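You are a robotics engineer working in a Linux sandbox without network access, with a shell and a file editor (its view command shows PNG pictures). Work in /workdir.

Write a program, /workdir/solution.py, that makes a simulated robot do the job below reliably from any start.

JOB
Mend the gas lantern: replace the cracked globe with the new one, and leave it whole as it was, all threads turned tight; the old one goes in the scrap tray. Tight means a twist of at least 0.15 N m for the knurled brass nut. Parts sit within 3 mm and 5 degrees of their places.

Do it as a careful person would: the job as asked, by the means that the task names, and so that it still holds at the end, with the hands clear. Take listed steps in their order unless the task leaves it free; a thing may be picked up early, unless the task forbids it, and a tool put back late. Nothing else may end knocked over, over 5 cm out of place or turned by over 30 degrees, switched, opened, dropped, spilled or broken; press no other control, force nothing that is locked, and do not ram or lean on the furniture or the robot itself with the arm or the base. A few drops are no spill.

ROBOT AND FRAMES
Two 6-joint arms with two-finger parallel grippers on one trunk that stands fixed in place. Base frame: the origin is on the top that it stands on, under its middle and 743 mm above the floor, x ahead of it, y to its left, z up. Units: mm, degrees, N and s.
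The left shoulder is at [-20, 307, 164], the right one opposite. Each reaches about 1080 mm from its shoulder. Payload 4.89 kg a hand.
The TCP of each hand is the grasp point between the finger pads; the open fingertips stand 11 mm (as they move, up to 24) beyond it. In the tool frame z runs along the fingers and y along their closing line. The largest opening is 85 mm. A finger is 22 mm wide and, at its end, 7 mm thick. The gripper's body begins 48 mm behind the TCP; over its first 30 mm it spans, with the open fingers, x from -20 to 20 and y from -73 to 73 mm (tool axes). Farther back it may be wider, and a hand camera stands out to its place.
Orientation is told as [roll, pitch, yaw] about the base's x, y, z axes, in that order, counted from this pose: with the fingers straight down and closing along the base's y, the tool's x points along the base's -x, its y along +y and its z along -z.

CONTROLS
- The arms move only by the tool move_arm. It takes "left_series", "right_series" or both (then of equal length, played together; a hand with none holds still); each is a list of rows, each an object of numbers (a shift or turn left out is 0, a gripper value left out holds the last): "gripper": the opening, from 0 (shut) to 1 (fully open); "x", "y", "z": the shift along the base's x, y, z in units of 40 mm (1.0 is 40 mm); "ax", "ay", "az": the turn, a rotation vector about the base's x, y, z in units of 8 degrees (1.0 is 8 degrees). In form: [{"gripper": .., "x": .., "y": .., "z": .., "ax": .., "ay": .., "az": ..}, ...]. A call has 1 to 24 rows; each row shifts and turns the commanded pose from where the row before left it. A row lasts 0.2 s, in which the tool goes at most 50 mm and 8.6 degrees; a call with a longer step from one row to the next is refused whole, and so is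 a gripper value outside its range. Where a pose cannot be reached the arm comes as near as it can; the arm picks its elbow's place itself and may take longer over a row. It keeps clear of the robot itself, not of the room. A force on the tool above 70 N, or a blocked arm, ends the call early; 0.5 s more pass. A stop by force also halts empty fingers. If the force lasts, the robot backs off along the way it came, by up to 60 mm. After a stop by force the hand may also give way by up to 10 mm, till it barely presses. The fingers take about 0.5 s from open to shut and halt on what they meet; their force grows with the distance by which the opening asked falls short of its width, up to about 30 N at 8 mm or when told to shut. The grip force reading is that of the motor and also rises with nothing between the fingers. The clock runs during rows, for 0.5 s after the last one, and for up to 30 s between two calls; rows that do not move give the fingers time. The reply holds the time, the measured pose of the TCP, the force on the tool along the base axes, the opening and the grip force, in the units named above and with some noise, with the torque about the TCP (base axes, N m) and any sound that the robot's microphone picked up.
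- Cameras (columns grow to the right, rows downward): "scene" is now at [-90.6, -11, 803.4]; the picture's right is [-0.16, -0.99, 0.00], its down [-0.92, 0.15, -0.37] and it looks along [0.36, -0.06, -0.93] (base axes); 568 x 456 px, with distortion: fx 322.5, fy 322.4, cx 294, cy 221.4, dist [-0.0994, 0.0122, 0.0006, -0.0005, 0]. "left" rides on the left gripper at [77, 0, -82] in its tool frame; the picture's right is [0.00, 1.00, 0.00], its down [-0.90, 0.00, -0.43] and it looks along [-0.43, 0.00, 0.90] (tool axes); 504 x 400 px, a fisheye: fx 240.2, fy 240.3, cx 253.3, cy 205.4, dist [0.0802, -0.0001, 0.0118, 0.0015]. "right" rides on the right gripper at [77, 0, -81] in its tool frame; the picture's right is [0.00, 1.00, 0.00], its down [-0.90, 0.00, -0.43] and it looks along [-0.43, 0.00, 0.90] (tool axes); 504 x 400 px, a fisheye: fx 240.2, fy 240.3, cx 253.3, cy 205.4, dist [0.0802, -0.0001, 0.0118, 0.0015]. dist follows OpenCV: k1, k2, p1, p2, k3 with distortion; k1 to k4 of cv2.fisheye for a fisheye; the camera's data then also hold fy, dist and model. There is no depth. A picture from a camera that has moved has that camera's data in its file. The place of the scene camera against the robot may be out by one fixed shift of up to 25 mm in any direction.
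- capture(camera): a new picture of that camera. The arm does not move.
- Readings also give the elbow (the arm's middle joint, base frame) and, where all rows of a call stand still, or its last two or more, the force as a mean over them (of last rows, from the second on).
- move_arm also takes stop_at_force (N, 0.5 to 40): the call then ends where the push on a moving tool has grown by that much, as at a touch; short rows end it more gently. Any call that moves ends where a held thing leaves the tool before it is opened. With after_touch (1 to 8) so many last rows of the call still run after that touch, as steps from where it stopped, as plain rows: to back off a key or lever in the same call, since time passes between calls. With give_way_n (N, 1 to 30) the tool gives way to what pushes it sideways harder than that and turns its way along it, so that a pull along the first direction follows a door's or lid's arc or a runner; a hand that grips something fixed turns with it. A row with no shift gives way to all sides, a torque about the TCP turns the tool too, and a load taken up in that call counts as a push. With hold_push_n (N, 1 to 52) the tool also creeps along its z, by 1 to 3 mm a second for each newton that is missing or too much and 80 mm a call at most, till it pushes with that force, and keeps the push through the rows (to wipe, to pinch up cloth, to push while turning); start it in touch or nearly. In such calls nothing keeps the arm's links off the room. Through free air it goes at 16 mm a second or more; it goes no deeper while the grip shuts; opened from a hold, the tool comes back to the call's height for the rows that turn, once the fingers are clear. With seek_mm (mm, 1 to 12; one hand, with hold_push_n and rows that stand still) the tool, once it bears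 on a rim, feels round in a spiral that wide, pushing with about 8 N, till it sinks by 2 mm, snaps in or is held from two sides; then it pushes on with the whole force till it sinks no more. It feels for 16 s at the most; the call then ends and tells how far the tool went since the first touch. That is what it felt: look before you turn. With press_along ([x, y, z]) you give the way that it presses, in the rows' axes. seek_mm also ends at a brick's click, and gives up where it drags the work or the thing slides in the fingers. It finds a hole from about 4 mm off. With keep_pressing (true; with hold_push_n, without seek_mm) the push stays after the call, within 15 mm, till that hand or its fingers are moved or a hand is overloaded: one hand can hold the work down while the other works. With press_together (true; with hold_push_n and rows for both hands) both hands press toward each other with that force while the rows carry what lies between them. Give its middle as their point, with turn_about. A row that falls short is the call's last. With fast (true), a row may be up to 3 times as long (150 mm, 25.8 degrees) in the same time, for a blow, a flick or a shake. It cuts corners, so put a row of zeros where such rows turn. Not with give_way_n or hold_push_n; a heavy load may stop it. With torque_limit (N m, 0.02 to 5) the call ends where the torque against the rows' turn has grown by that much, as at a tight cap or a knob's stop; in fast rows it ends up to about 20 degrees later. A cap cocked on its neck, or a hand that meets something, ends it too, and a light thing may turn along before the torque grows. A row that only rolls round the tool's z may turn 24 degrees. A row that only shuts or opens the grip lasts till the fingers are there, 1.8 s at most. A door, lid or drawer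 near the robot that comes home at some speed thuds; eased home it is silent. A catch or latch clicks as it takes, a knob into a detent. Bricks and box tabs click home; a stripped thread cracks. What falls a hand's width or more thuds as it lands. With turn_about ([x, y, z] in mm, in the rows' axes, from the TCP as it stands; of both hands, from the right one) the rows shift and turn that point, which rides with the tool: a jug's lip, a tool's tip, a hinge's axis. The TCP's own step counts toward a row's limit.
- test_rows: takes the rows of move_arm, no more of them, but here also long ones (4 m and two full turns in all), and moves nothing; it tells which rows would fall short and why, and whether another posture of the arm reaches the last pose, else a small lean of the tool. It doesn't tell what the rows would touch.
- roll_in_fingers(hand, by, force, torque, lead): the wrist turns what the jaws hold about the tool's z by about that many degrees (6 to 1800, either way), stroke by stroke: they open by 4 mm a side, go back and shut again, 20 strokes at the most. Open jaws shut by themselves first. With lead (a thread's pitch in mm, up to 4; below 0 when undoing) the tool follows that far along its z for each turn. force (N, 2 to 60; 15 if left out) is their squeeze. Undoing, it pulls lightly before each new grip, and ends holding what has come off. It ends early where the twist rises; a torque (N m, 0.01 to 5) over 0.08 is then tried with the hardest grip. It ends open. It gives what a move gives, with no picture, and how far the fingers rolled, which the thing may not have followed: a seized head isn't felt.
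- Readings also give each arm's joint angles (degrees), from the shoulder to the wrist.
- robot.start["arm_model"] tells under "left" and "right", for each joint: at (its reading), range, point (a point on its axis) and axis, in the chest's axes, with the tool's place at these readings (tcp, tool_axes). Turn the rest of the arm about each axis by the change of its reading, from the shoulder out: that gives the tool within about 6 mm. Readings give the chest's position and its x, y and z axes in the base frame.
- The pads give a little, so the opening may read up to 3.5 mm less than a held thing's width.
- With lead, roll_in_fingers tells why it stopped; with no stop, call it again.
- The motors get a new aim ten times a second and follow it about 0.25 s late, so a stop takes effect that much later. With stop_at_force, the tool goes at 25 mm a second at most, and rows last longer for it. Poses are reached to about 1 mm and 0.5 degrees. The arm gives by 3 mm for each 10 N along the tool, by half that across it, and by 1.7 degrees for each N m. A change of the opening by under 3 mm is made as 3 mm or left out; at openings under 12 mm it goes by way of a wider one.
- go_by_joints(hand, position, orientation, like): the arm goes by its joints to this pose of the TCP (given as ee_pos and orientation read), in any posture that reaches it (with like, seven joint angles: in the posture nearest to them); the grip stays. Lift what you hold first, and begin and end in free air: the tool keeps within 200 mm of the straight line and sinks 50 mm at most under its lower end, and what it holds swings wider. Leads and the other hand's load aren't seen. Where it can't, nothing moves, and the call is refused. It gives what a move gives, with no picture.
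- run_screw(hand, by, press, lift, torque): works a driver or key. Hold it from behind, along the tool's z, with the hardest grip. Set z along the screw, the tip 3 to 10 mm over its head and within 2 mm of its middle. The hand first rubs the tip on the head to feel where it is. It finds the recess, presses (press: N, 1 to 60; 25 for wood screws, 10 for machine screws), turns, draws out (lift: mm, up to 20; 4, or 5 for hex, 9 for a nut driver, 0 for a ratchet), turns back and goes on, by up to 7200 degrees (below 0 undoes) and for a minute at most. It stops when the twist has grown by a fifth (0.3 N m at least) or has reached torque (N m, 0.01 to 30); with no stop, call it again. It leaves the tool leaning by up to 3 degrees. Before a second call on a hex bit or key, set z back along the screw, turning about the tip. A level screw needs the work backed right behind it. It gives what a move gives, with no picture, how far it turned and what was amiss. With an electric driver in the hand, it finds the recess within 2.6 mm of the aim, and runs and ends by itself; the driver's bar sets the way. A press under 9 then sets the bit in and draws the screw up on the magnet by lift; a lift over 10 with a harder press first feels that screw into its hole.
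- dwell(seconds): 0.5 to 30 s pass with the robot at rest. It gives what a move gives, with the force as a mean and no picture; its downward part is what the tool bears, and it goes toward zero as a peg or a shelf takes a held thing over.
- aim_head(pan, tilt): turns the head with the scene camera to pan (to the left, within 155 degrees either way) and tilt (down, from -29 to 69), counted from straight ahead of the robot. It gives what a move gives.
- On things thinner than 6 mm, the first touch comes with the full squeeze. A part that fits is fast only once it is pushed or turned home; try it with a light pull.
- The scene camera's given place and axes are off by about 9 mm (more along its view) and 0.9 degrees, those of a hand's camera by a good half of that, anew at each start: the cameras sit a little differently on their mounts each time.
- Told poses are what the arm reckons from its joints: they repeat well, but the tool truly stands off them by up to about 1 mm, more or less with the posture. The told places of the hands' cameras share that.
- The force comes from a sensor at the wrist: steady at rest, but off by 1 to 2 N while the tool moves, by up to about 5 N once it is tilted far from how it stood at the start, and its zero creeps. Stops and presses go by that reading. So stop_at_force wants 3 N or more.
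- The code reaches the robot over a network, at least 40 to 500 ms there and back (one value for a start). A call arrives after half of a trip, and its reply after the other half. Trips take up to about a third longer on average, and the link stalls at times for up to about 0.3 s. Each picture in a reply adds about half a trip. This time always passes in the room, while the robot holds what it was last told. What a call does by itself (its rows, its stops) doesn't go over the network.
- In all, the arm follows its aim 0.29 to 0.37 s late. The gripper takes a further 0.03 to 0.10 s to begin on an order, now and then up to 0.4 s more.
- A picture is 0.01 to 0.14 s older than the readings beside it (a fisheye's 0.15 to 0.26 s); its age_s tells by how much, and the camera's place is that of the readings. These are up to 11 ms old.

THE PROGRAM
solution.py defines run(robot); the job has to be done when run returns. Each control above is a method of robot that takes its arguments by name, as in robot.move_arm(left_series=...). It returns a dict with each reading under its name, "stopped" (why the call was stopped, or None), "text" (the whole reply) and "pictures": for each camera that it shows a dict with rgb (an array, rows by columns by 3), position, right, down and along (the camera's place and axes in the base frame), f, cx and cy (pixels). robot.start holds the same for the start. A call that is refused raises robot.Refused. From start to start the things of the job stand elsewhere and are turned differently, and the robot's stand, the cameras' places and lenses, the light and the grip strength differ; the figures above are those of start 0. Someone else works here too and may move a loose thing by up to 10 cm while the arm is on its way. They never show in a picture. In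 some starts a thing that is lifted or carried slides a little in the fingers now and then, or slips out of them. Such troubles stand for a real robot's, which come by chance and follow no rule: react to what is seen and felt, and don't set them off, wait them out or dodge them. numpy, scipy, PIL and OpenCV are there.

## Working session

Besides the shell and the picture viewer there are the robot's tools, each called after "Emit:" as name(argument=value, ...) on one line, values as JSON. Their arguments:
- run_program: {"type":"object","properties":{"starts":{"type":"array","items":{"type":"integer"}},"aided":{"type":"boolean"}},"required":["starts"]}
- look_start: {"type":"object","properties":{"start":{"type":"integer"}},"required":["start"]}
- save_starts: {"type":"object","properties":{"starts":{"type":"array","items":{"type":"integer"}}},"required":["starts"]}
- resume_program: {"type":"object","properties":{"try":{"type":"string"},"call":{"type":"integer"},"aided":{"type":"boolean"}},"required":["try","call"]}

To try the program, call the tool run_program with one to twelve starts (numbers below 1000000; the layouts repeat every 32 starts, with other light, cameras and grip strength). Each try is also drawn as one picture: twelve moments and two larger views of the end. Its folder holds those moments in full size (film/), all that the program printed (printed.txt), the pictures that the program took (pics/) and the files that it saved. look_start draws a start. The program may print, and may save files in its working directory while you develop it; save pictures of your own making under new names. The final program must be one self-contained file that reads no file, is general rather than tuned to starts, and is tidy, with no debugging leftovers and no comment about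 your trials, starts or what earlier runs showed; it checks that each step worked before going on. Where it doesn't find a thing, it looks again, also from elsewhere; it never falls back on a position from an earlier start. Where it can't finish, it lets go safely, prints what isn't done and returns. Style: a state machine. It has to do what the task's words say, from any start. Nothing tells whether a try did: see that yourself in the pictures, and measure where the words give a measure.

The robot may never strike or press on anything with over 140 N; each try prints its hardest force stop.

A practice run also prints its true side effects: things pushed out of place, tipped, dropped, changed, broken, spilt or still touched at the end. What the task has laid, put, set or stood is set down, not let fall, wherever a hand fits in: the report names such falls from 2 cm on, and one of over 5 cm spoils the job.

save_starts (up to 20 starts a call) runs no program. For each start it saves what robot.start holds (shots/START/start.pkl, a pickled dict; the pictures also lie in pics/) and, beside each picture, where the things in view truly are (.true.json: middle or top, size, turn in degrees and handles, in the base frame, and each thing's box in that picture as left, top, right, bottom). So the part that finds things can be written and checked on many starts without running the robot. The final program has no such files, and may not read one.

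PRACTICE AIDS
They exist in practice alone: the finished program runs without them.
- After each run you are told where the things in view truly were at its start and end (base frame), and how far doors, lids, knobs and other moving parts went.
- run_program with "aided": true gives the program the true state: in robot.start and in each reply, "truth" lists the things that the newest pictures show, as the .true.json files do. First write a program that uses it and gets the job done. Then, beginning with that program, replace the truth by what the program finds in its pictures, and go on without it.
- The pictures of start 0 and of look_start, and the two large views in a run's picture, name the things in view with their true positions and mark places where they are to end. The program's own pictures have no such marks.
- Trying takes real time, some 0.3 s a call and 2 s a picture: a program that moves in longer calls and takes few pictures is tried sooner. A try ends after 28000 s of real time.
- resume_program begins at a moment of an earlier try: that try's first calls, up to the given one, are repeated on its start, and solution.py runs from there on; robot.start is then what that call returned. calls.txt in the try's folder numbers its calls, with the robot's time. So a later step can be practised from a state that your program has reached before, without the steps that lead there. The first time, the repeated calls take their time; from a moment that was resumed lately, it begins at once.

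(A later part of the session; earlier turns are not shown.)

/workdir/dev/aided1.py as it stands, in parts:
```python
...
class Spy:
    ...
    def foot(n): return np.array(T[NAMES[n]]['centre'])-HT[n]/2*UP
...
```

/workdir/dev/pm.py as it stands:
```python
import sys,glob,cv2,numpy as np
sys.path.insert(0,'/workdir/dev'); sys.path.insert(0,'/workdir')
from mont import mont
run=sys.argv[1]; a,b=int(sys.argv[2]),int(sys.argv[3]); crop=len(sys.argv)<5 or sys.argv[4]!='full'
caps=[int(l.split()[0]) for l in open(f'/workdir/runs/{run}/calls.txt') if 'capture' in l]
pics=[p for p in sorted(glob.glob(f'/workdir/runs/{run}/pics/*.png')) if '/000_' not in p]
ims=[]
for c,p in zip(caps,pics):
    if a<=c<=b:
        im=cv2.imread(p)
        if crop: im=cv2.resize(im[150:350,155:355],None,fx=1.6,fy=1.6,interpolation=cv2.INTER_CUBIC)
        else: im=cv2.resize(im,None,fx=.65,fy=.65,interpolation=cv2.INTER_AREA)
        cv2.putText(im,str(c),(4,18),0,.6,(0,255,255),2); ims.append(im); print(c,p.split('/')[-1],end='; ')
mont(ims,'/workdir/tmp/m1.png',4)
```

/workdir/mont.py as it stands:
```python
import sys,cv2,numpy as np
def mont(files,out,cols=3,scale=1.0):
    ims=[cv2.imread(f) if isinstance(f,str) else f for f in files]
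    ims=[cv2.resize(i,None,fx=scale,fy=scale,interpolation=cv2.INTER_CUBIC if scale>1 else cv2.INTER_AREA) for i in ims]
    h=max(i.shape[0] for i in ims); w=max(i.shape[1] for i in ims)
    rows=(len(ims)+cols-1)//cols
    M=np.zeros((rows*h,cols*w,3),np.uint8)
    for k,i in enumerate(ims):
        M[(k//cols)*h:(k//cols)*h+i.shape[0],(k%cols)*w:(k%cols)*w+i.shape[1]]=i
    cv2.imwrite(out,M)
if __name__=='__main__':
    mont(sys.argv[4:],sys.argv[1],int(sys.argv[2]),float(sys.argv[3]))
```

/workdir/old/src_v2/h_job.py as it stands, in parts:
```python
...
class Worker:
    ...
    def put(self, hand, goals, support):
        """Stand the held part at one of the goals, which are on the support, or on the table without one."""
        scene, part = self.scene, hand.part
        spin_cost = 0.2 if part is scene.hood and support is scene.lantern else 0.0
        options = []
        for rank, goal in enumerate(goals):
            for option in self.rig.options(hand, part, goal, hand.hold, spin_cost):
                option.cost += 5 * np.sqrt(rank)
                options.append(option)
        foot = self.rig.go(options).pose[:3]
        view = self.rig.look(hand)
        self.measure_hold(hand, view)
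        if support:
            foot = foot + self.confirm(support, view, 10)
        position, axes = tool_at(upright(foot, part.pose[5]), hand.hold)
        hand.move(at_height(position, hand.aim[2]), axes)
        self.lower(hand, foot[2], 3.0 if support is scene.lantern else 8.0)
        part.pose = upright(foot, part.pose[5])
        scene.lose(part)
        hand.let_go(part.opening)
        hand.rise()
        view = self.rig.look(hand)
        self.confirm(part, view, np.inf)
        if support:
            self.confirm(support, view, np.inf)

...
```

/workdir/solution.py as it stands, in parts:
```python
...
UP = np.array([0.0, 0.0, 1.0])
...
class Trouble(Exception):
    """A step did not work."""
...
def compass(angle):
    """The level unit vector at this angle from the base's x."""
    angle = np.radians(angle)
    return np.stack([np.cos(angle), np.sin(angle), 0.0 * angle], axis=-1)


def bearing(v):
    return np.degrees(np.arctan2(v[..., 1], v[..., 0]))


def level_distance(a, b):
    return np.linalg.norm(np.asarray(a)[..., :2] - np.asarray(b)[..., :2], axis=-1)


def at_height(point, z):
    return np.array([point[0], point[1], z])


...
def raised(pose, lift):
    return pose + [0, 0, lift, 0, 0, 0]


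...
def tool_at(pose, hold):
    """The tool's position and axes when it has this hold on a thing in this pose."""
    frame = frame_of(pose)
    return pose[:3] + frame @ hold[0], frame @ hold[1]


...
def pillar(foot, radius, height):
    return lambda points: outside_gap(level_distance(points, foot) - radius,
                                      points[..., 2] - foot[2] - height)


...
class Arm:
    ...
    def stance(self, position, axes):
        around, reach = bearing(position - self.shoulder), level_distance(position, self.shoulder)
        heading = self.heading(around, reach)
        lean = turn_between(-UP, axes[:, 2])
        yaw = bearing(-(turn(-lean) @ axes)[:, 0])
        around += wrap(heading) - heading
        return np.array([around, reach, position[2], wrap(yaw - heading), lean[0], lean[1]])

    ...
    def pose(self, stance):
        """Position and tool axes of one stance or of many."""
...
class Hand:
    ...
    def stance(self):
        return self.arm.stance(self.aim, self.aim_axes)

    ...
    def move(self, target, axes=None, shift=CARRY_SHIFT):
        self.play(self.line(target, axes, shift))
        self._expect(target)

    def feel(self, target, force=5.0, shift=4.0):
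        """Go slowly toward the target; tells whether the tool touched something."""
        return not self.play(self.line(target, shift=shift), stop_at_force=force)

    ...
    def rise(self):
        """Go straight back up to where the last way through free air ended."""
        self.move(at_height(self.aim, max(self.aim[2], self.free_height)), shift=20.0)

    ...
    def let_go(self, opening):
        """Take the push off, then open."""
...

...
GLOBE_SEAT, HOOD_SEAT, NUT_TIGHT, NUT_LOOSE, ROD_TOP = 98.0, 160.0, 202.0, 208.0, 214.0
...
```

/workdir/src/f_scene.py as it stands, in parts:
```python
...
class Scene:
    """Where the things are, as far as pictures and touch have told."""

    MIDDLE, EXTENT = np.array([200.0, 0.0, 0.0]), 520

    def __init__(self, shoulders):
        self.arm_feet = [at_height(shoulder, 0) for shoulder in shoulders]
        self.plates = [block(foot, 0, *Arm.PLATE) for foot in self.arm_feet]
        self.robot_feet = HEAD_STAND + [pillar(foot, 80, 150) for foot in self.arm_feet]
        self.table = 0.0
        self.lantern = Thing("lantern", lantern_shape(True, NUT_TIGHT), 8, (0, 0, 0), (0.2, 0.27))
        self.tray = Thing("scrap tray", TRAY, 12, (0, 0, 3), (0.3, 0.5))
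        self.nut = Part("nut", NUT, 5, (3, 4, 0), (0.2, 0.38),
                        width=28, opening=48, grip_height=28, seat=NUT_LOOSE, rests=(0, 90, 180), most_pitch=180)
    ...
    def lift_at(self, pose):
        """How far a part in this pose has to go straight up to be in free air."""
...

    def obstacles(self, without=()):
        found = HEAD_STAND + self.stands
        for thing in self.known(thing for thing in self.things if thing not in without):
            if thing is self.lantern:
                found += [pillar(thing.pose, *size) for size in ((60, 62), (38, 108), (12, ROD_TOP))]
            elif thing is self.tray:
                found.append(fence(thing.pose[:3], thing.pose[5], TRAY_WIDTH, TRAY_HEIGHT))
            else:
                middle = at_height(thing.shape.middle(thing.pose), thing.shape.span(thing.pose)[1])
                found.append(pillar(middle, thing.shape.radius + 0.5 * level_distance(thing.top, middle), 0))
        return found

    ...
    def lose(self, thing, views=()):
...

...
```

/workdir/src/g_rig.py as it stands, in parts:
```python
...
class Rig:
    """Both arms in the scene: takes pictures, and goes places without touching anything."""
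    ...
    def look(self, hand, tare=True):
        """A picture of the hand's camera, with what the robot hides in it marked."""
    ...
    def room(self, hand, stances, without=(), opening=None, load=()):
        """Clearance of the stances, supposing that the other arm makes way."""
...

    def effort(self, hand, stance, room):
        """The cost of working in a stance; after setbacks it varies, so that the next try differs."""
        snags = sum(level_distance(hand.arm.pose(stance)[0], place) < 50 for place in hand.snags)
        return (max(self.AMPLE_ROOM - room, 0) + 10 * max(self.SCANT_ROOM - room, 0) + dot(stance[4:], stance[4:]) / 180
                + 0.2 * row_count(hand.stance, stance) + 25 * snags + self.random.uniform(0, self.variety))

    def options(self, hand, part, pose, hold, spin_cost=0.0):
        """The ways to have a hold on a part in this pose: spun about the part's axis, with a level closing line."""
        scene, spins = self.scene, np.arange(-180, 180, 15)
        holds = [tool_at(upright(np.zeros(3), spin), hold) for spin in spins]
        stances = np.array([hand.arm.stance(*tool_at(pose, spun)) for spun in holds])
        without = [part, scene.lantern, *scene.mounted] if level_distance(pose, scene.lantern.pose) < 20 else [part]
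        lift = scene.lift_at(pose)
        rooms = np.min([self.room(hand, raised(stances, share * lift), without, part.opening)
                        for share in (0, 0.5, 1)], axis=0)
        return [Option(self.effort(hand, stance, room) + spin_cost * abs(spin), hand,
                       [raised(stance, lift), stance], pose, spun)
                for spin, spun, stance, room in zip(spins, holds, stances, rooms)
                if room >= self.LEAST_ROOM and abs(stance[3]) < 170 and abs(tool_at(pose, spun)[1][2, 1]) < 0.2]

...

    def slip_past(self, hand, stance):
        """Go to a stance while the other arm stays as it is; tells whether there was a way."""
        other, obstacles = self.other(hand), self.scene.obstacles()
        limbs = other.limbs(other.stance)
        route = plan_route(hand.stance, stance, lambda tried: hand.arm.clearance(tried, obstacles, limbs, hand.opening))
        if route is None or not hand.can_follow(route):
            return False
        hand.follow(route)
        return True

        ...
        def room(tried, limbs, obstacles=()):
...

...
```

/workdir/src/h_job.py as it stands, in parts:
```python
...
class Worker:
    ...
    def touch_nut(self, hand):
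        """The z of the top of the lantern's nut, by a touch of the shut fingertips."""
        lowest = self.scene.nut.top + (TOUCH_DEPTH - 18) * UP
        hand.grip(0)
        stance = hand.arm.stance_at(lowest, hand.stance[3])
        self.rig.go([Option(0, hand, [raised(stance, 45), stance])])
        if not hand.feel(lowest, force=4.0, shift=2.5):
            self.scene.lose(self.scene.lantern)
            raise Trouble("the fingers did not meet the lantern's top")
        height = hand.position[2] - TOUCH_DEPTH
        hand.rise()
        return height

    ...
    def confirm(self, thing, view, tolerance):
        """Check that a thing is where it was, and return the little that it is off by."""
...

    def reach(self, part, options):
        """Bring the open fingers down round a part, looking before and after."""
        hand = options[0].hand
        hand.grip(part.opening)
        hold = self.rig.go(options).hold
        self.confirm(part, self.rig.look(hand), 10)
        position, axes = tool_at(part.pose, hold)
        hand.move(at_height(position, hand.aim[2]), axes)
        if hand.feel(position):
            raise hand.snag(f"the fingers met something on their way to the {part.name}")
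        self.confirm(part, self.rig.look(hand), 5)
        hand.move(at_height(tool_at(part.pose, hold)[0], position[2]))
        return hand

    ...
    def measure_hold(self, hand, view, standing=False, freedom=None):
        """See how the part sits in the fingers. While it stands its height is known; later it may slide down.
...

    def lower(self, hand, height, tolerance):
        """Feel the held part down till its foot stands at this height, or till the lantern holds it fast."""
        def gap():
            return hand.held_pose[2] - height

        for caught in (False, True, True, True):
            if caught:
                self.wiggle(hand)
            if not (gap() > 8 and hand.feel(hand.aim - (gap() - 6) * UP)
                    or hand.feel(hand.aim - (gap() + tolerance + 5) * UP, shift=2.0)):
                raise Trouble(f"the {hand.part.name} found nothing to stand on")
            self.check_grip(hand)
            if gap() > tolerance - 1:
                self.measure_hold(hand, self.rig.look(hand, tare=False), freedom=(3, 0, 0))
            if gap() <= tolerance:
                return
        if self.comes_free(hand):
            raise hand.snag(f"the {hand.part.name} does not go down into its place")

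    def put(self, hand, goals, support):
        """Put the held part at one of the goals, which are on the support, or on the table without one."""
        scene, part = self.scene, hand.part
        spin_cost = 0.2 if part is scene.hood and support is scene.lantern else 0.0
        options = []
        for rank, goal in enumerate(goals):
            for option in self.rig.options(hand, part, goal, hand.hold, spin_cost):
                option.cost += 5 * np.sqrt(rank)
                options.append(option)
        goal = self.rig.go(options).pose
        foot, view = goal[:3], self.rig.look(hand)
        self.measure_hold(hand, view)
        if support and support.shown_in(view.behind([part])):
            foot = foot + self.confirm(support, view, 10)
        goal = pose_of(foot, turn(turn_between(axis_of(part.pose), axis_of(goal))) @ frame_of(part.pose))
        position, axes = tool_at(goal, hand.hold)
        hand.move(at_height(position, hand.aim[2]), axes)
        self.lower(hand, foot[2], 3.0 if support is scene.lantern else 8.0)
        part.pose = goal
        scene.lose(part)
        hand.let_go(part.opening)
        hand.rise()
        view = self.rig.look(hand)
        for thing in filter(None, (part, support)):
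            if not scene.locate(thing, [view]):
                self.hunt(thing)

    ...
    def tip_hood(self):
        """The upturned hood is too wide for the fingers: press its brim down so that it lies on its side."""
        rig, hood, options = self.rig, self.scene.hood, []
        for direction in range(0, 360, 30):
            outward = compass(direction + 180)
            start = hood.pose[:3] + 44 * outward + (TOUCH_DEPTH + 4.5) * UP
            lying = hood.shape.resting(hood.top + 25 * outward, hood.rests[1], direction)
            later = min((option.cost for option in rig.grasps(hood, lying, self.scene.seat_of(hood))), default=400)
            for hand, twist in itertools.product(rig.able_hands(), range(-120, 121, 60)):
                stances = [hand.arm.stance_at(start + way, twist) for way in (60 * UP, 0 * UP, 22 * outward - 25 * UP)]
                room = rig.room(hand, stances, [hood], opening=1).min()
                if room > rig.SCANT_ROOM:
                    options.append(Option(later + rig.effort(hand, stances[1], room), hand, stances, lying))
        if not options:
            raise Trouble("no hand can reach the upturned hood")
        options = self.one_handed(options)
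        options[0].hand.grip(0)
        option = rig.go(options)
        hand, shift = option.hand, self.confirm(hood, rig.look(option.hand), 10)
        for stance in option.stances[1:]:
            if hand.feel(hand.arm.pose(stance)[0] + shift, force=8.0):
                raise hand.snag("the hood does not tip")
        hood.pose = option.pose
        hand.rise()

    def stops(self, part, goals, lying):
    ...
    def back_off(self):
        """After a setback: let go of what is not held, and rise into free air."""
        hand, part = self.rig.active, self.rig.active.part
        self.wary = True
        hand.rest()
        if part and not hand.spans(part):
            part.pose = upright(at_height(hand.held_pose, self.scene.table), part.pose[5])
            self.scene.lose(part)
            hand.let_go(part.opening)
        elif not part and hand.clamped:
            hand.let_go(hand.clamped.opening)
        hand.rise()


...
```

```bash
cd /workdir
python dev/pm.py 038_start249 240 345 full
```

```text
242 277_right.png; 250 286_right.png; 255 291_right.png; 259 296_right.png; 263 300_right.png; 267 304_right.png; 271 308_right.png; 278 316_right.png; 285 323_left.png; 289 327_left.png; 293 332_left.png; 297 336_left.png; 307 346_left.png; 313 353_right.png; 319 359_left.png; 323 363_left.png; 328 369_left.png; 333 374_left.png; 337 378_left.png; 341 382_left.png; 345 386_left.png; 
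```

View /workdir/tmp/m1.png

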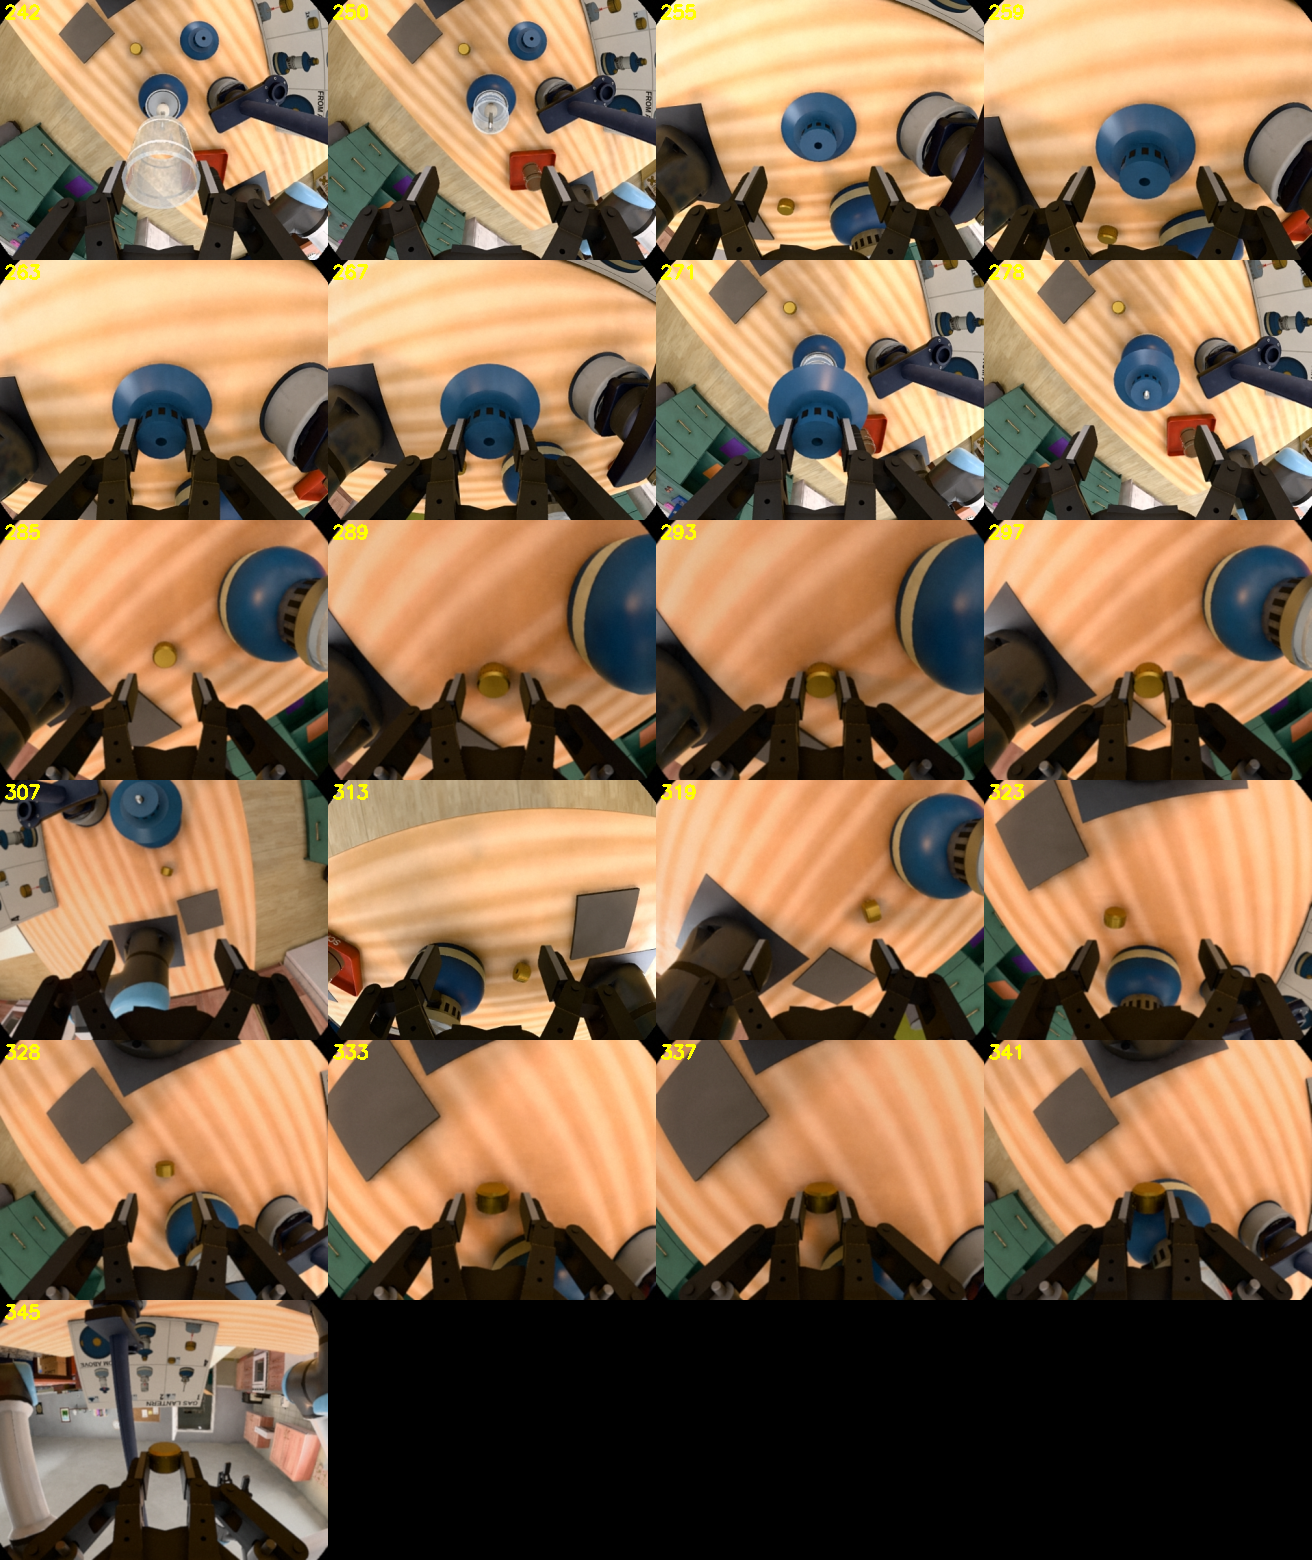

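View /workdir/runs/038_start249/film.png

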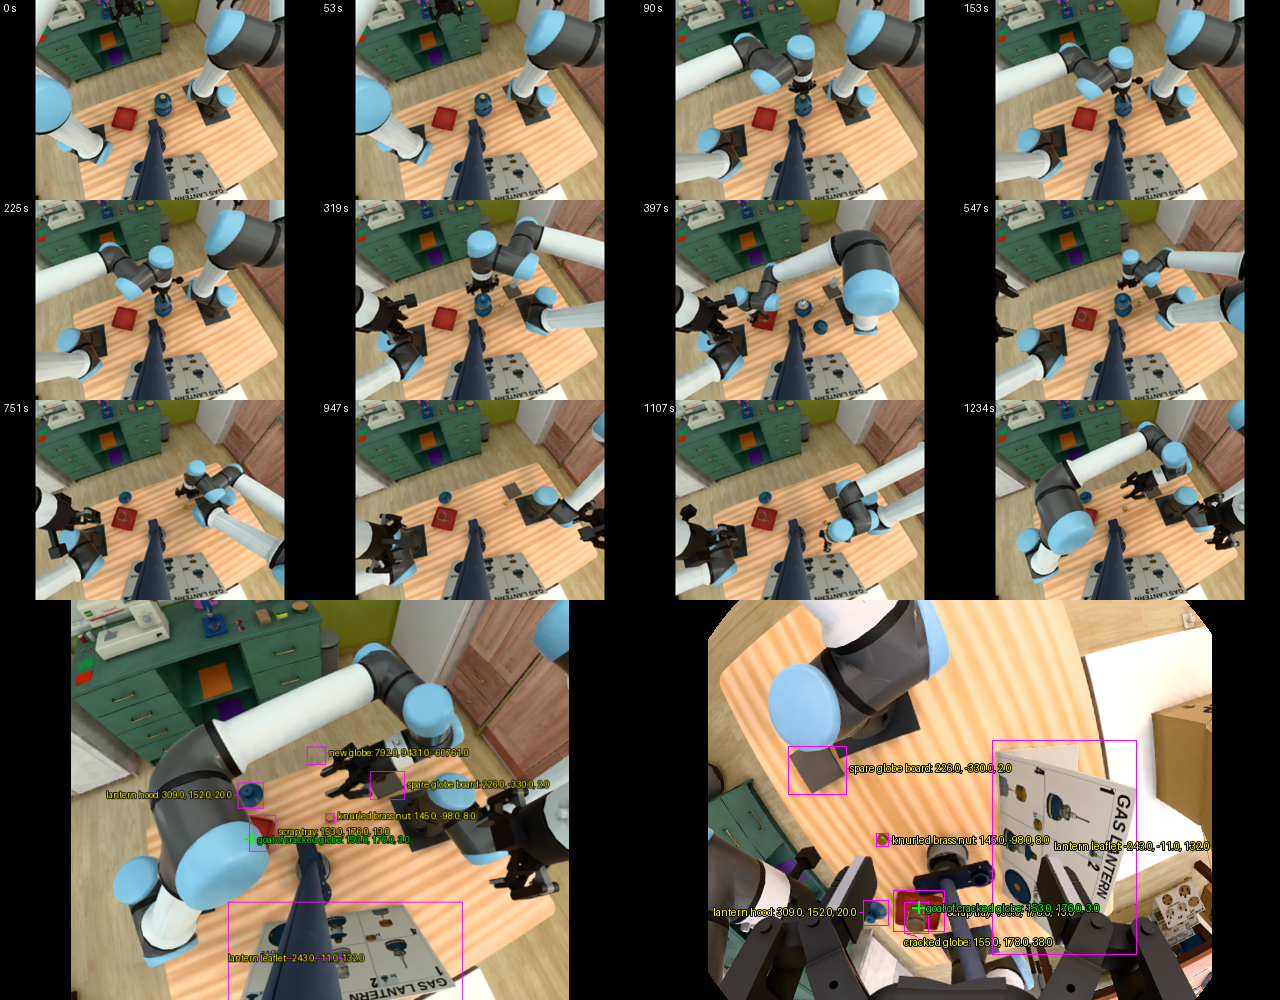

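```bash
cd /workdir && awk '$1>=324 && $1<=350' runs/038_start249/calls.txt | awk '{printf "%s:%s:%s ", $1,$2,substr($4,1,3)}'; cat > dev/peek.py <<'E'
def run(robot):
    r=robot.start
    for h in ('left','right'): print(h,*[r.get(h+'_'+k) for k in ('ee_pos','orientation','wrist_force','gripper_width','joint angles')])
    T={t['name']:t for t in (r.get('truth') or [])+(robot.capture(camera='left').get('truth') or [])}
    for n,t in T.items():
        if any(k in n for k in ('nut','hood','tank')): print(n, t.get('centre'), t.get('tilt'))
E
cp dev/peek.py solution.py
```

```text
324:577.2:mov 325:577.4:tes 326:578.9:mov 327:580.0:dwe 328:580.2:cap 329:581.8:mov 330:587.4:mov 331:588.6:mov 332:589.8:dwe 333:590.0:cap 334:591.6:mov 335:592.8:mov 336:594.0:dwe 337:594.2:cap 338:596.6:mov 339:598.5:mov 340:599.7:dwe 341:599.9:cap 342:600.4:tes 343:605.4:mov 344:606.6:dwe 345:606.8:cap 346:608.1:mov 347:610.9:mov 348:613.3:mov 349:614.5:dwe 350:615.9:mov 
```

Emit:
resume_program(try="038_start249", call=332, aided=true)

```text
start 249: the program ran to its end; ended at 590 s after 1 calls; force stops 0; side effects: none; picture: runs/039_start249/film.png
truly, at the start (base frame, mm): gas lantern tank middle [147.0, -85.0, 106.0], turned 81.0 degrees; new globe middle [267.0, -355.0, 40.0], turned -133.0 degrees; lantern hood middle [147.0, -85.0, 180.0], turned 81.0 degrees; knurled brass nut middle [147.0, -85.0, 210.0], turned 81.0 degrees; cracked globe middle [147.0, -85.0, 132.0], turned 81.0 degrees; lantern scrap top [153.0, 176.0, 3.0], turned 63.0 degrees
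truly, at the end (base frame, mm): gas lantern tank middle [146.0, -85.0, 106.0], turned 82.0 degrees; new globe middle [146.0, -85.0, 132.0], turned -177.0 degrees; lantern hood middle [146.0, -84.0, 180.0], turned 88.0 degrees; knurled brass nut middle [154.0, -202.0, 13.0], turned 156.0 degrees; cracked globe middle [155.0, 177.0, 38.0], turned 44.0 degrees; spare globe board middle [226.0, -330.0, 2.0], turned 98.0 degrees; scrap tray middle [153.0, 176.0, 13.0], turned 63.0 degrees; lantern leaflet middle [-243.0, -11.0, 132.0], turned 81.0 degrees
left [156.9, -193.3, 32.1] [-0.7, 9.8, 64.5] [-0.6, 0.2, 0.3] 48.3 [65.8, 27.8, 0.0, 108.1, 142.8, 83.0, 130.8]
right [-113.5, -285.7, 430.2] [0.4, 0.2, -105.6] [0.7, -0.5, -0.5] 79.6 [105.2, -39.8, 0.0, 102.2, 62.4, 90.4, -149.2]
gas lantern tank [146.0, -85.0, 106.0] 0
lantern hood [146.0, -84.0, 180.0] 0
knurled brass nut [154.0, -202.0, 13.0] 88
```

Emit:
resume_program(try="038_start249", call=339, aided=true)

```text
start 249: the program ran to its end; ended at 599 s after 1 calls; force stops 0; side effects: lantern hood is still touched; lantern nut is still touched; lantern globe does not stay where it was left; lantern tank does not stay where it was left; lantern hood does not stay where it was left; picture: runs/040_start249/film.png
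truly, at the start (base frame, mm): gas lantern tank middle [147.0, -85.0, 106.0], turned 81.0 degrees; new globe middle [267.0, -355.0, 40.0], turned -133.0 degrees; lantern hood middle [147.0, -85.0, 180.0], turned 81.0 degrees; knurled brass nut middle [147.0, -85.0, 210.0], turned 81.0 degrees; cracked globe middle [147.0, -85.0, 132.0], turned 81.0 degrees; lantern scrap top [153.0, 176.0, 3.0], turned 63.0 degrees
truly, at the end (base frame, mm): gas lantern tank middle [160.0, -116.0, 134.0], turned 86.0 degrees; new globe middle [156.0, -107.0, 158.0], turned -170.0 degrees; lantern hood middle [146.0, -84.0, 231.0], turned 83.0 degrees; knurled brass nut middle [154.0, -202.0, 111.0], turned 157.0 degrees; cracked globe middle [155.0, 177.0, 38.0], turned 44.0 degrees; spare globe board middle [226.0, -330.0, 2.0], turned 98.0 degrees; scrap tray middle [153.0, 176.0, 13.0], turned 63.0 degrees; lantern leaflet middle [-243.0, -11.0, 132.0], turned 81.0 degrees
left [157.3, -192.9, 129.8] [-0.8, 10.8, 64.4] [-0.2, 0.6, -9.0] 27.9 [65.4, 18.8, 0.0, 103.9, 130.3, 82.3, 130.5]
right [-113.6, -285.7, 430.1] [0.4, 0.2, -105.6] [0.7, -0.5, -0.5] 79.6 [105.2, -39.8, 0.0, 102.2, 62.4, 90.4, -149.2]
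gas lantern tank [150.0, -103.0, 137.0] 11
lantern hood [146.0, -83.0, 238.0] 24
knurled brass nut [154.0, -202.0, 111.0] 87
```

```bash
cd /workdir && ./build
```

```text
2014 solution.py
```

```bash
cd /workdir
python - <<'E'
import cv2,numpy as np
P='/workdir/runs/038_start249/pics/'
L=[('346_left',167,871-780),('353_right',521-328,971-780),('359_left',872-656,910-780),('363_left',1115-984,917-780),('369_left',164,1168-1040),('374_left',492-328,1197-1040)]
ims=[]
for n,x,y in L:
    im=cv2.imread(P+n+'.png'); x,y=int(x/.65),int(y/.65)
    ims.append(cv2.resize(im[y-30:y+30,x-30:x+30],None,fx=3.3,fy=3.3,interpolation=cv2.INTER_CUBIC))
cv2.imwrite('/workdir/tmp/m1.png',np.hstack(ims))
E
```

```text
(no output)
```

View /workdir/tmp/m1.png

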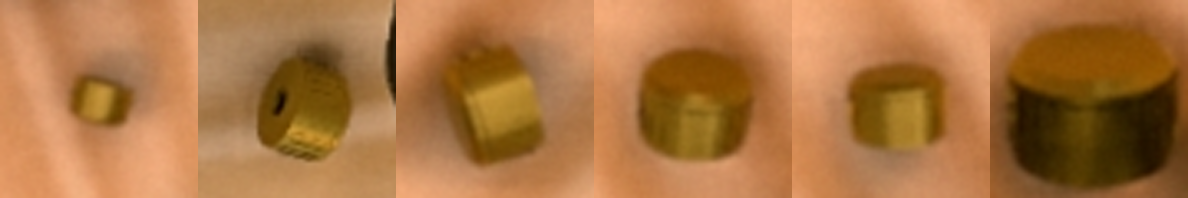

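```bash
cd /workdir && python - <<'E'
def sub(p,a,b,n=1):
    s=open(p).read(); assert s.count(a)==n,(s.count(a),a); open(p,'w').write(s.replace(a,b))
p='src/f_scene.py'
sub(p,'''    MIDDLE, EXTENT = np.array([200.0, 0.0, 0.0]), 520
''','''    MIDDLE, EXTENT = np.array([200.0, 0.0, 0.0]), 520
    BERTH = 16.0
''')
sub(p,'''    def obstacles(self, without=()):
        found''','''    def obstacles(self, without=()):
        """The lantern topples easily, so its upper parts are given a wide berth."""
        found''')
sub(p,'((60, 62), (38, 108), (12, ROD_TOP))','((60, 62), (44, 108), (3 + self.BERTH, ROD_TOP))')
sub(p,'''                found.append(pillar(middle, thing.shape.radius + 0.5 * level_distance(thing.top, middle), 0))
''','''                extra = self.BERTH if thing in self.mounted else 0.5 * level_distance(thing.top, middle)
                found.append(pillar(middle, thing.shape.radius + extra, 0))
''')
p='src/g_rig.py'
sub(p,'''    def effort(self, hand, stance, room):''','''    def room_at(self, hand, stances, part, pose):
        """Clearance of the ways up from these stances, in which the fingers are round a part in this pose."""
        scene = self.scene
        without = [part, scene.lantern, *scene.mounted] if level_distance(pose, scene.lantern.pose) < 20 else [part]
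        return np.min([self.room(hand, raised(stances, share * scene.lift_at(pose)), without, part.opening)
                       for share in (0, 0.5, 1)], axis=0)

    def effort(self, hand, stance, room):''')
sub(p,'''        scene, spins = self.scene, np.arange(-180, 180, 15)
''','''        spins, lift = np.arange(-180, 180, 15), self.scene.lift_at(pose)
''')
sub(p,'''        without = [part, scene.lantern, *scene.mounted] if level_distance(pose, scene.lantern.pose) < 20 else [part]
        lift = scene.lift_at(pose)
        rooms = np.min([self.room(hand, raised(stances, share * lift), without, part.opening)
                        for share in (0, 0.5, 1)], axis=0)
''','')
sub(p,'zip(spins, holds, stances, rooms)','zip(spins, holds, stances, self.room_at(hand, stances, part, pose))')
sub(p,'''    def slip_past(self, hand, stance):''','''    def rise(self, hand):
        """Go back up into free air. Beside the lantern the hand feels its way, and edges off where it catches."""
        lantern = self.scene.lantern.pose
        beside = lantern is not None and 30 < level_distance(hand.aim, lantern) < 150 and hand.aim[2] < hand.free_height
        for _ in range(3 if beside else 0):
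            if not hand.feel(at_height(hand.aim, hand.free_height), force=4.0):
                break
            hand.feel(hand.aim - 15 * UP)
            hand.feel(hand.aim + 7 * compass(bearing(hand.aim - lantern[:3])))
        hand.rise()

    def slip_past(self, hand, stance):''')
p='src/h_job.py'
sub(p,'''    def reach(self, part, options):''','''    def sight(self, hand, part, hold, tolerance):
        """Look at a part, check that there is still room for this hold on it, and return the tool's pose for that."""
        self.confirm(part, self.rig.look(hand), tolerance)
        position, axes = tool_at(part.pose, hold)
        if self.rig.room_at(hand, hand.arm.stance(position, axes), part, part.pose)[0] < 2 * Rig.LEAST_ROOM:
            raise Trouble(f"there is too little room round the {part.name}")
        return position, axes

    def reach(self, part, options):''')
sub(p,'''        self.confirm(part, self.rig.look(hand), 10)
        position, axes = tool_at(part.pose, hold)
''','''        position, axes = self.sight(hand, part, hold, 10)
''')
sub(p,'''        self.confirm(part, self.rig.look(hand), 5)
        hand.move(at_height(tool_at(part.pose, hold)[0], position[2]))
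''','''        hand.move(at_height(self.sight(hand, part, hold, 5)[0], position[2]))
''')
sub(p,'''        hand.rise()
        self.measure_hold(hand, self.rig.look(hand))''','''        self.rig.rise(hand)
        self.measure_hold(hand, self.rig.look(hand))''')
sub(p,'''        hand.let_go(part.opening)
        hand.rise()
''','''        hand.let_go(part.opening)
        self.rig.rise(hand)
''')
sub(p,'''        hood.pose = option.pose
        hand.rise()
''','''        hood.pose = option.pose
        rig.rise(hand)
''')
sub(p,'''            hand.let_go(hand.clamped.opening)
        hand.rise()
''','''            hand.let_go(hand.clamped.opening)
        self.rig.rise(hand)
''')
sub(p,'def lower(self, hand, height, tolerance):','def lower(self, hand, height, support):')
sub(p,'''        for caught in (False, True, True, True):''','''        tolerance = 3.0 if support is self.scene.lantern else 8.0
        for caught in (False, True, True, True):''')
sub(p,'''                raise Trouble(f"the {hand.part.name} found nothing to stand on")''','''                if support:
                    self.scene.lose(support)
                raise Trouble(f"the {hand.part.name} found nothing to stand on")''')
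sub(p,'self.lower(hand, foot[2], 3.0 if support is scene.lantern else 8.0)','self.lower(hand, foot[2], support)')
E
./build; awk 'length>120' solution.py; cat dev/fake.py | cut -c1-220 | head -60; cat dev/drops.py | cut -c1-220
```

```text
2040 solution.py
from lay import *
class Sim(Fake):
    def __init__(s,n,seed=None):
        super().__init__(n); s.st={h:dict(p=np.array(s.start[h+'_ee_pos']),a=FINGERS_DOWN.copy(),w=85.) for h in('left','right')}; s.t=0; s.held=None; s.nut=202.; s.log=[]; s.rng=None if seed is None else np.random.defau
    def reply(s,stopped=None,f=0,tq=0):
        r={'stopped':stopped,'t':s.t}
        for h,d in s.st.items():
            r.update({h+'_ee_pos':d['p'].copy(),h+'_orientation':Rotation.from_matrix(d['a']@FINGERS_DOWN).as_euler('xyz',degrees=True),h+'_gripper_width':d['w'],h+'_wrist_force':[0,0,f],h+'_torque':[0,0,tq]})
        return r
    def dwell(s,seconds): s.t+=seconds; return s.reply()
    def test_rows(s,**k):
        assert 1<=len(list(k.values())[0])<=24; return {}
    def move_arm(s,stop_at_force=None,torque_limit=None,**k):
        h='left' if 'left_series' in k else 'right'; d=s.st[h]; sc=s.sc; s.t+=.8
        for r in k[h+'_series']:
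            s.t+=.2; v=np.array([r[c] for c in 'xyz'])*40; w=np.array([r['a'+c] for c in 'xyz'])*8
            assert np.linalg.norm(v)<=50 and np.linalg.norm(w)<=(24 if abs(unit(w)@d['a'][:,2])>.999 else 8.6),(v,w)
            p=d['p']+v; a=turn(w)@d['a']
            if 'gripper' in r:
                s.held=None; d['w']=r['gripper']*85
                for part in sc.parts:
                    if np.linalg.norm(s.T[part][:3]+part.grip_height*UP-p)<14 and d['w']<part.width and d['w']>0: d['w']=part.width; s.held=(h,part,hold_of(s.T[part],p,a))
            d['p'],d['a']=p,a
            if s.held and s.held[0]==h:
                _,part,hold=s.held
                if part is sc.nut and level_distance(p,s.T[sc.lantern])<3 and abs(w[2])>3 and s.T[part][2]<s.z0+210:
                    s.nut=np.clip(s.nut+w[2]/360,201.9,208)
                    if s.nut<202 and torque_limit: return s.reply('torque')
                if part is sc.nut and s.nut<208: s.T[part][2]=s.z0+s.nut; continue
                F=a@hold[1].T; P=s.T[part]=pose_of(p-F@hold[0],F)
                floor=s.z0+(part.seat if level_distance(P,s.T[sc.lantern])<5 else 4 if level_distance(P,s.T[sc.tray])<45 else 0)
                if P[2]<floor:
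                    if stop_at_force: d['p'][2]+=floor-P[2]
                    P[2]=floor
                    if stop_at_force: return s.reply('touch')
            elif stop_at_force and d['w']==0 and p[2]<s.z0+244.1: p[2]=s.z0+244.1; return s.reply('touch')
        return s.reply(f=-5*(s.nut<208 and bool(s.held)),tq=.3*(s.nut<202 and bool(s.held)))
class V:
    place=np.zeros(3); mount=None; colours={'wood':0}
    def shows(s,p): return np.ones(p.shape[:-1])
    def sample(s,a,p): return np.ones(p.shape[:-1])
    def project(s,p): return p
    def behind(s,*t): return s
Thing.shown_in=lambda s,v:True; Shape.match=lambda s,v,p:[0]
def trial(n,seed=None):
    R=Sim(n,seed); ref=setup(n).scene; job=Job(R); sc=R.sc=job.scene; R.z0=ref.table; rig=job.rig
    R.T={a:b.pose.copy() for a,b in zip(sc.things,ref.things)}; moved=set()
    def look(hand,tare=True):
        hand.rest(); R.t+=.5
        if hand.part: hand.part.pose=hand.held_pose
        return V()
    def locate(t,views,anywhere=False,fallen=False):
        if R.rng and t not in moved and t in(sc.nut,sc.hood,sc.new_globe,sc.tray) and job.step.name.startswith(('FIT','SCRAP')) and R.T[t][2]<50:
            moved.add(t); r=90 if t is sc.tray else t.shape.radius
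            for _ in range(50):
                p=R.T[t][:3]+R.rng.uniform(50,100)*compass(R.rng.uniform(0,360))
                if min(o(p) for o in sc.obstacles([t])+[pillar(h.arm.shoulder,85,0) for h in rig.hands])>r+3: R.T[t][:3]=p; R.log.append(f'mv-{t.name[:3]}{p[:2].astype(int)}'); break
        t.pose=R.T[t].copy(); t.lost=False; sc.mounted.pop(t,None)
        if t.pose[2]>50: sc.mounted[t]=t.seat
        sc.restack(); return True


def extra(job,R):
    w,sc,rig=job.worker,job.scene,job.rig
    rng=np.random.default_rng(int(abs(R.start['left_ee_pos'][0])*10+abs(R.start['pictures']['left']['rgb'].mean()*100)))
    when=set(rng.choice(['NUT_ASIDE','HOOD_ASIDE','SCRAP_GLOBE','FIT_GLOBE','FIT_HOOD','FIT_NUT'],2,replace=False))
    for hand in rig.hands:
        def follow(corners,hand=hand,old=hand.follow):
            if not(hand.part and job.step.name in when): return old(corners)
            when.discard(job.step.name); st=fill_in(corners); k=int(rng.integers(2,min(8,max(3,len(st)))))
            old(list(st[:k])); z=hand.held_pose[2]; hand.play([row(opening=hand.part.width+4),row(),row(opening=hand.part.width-14)])
            raise Trouble('DEV drop at %d from %d'%(R.n,z))
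        hand.follow=follow
    spy_on(w,'study',lambda r,p:tilt_of(p.pose)>5 and print(' study',R.n,p.name,round(tilt_of(p.pose))))
```

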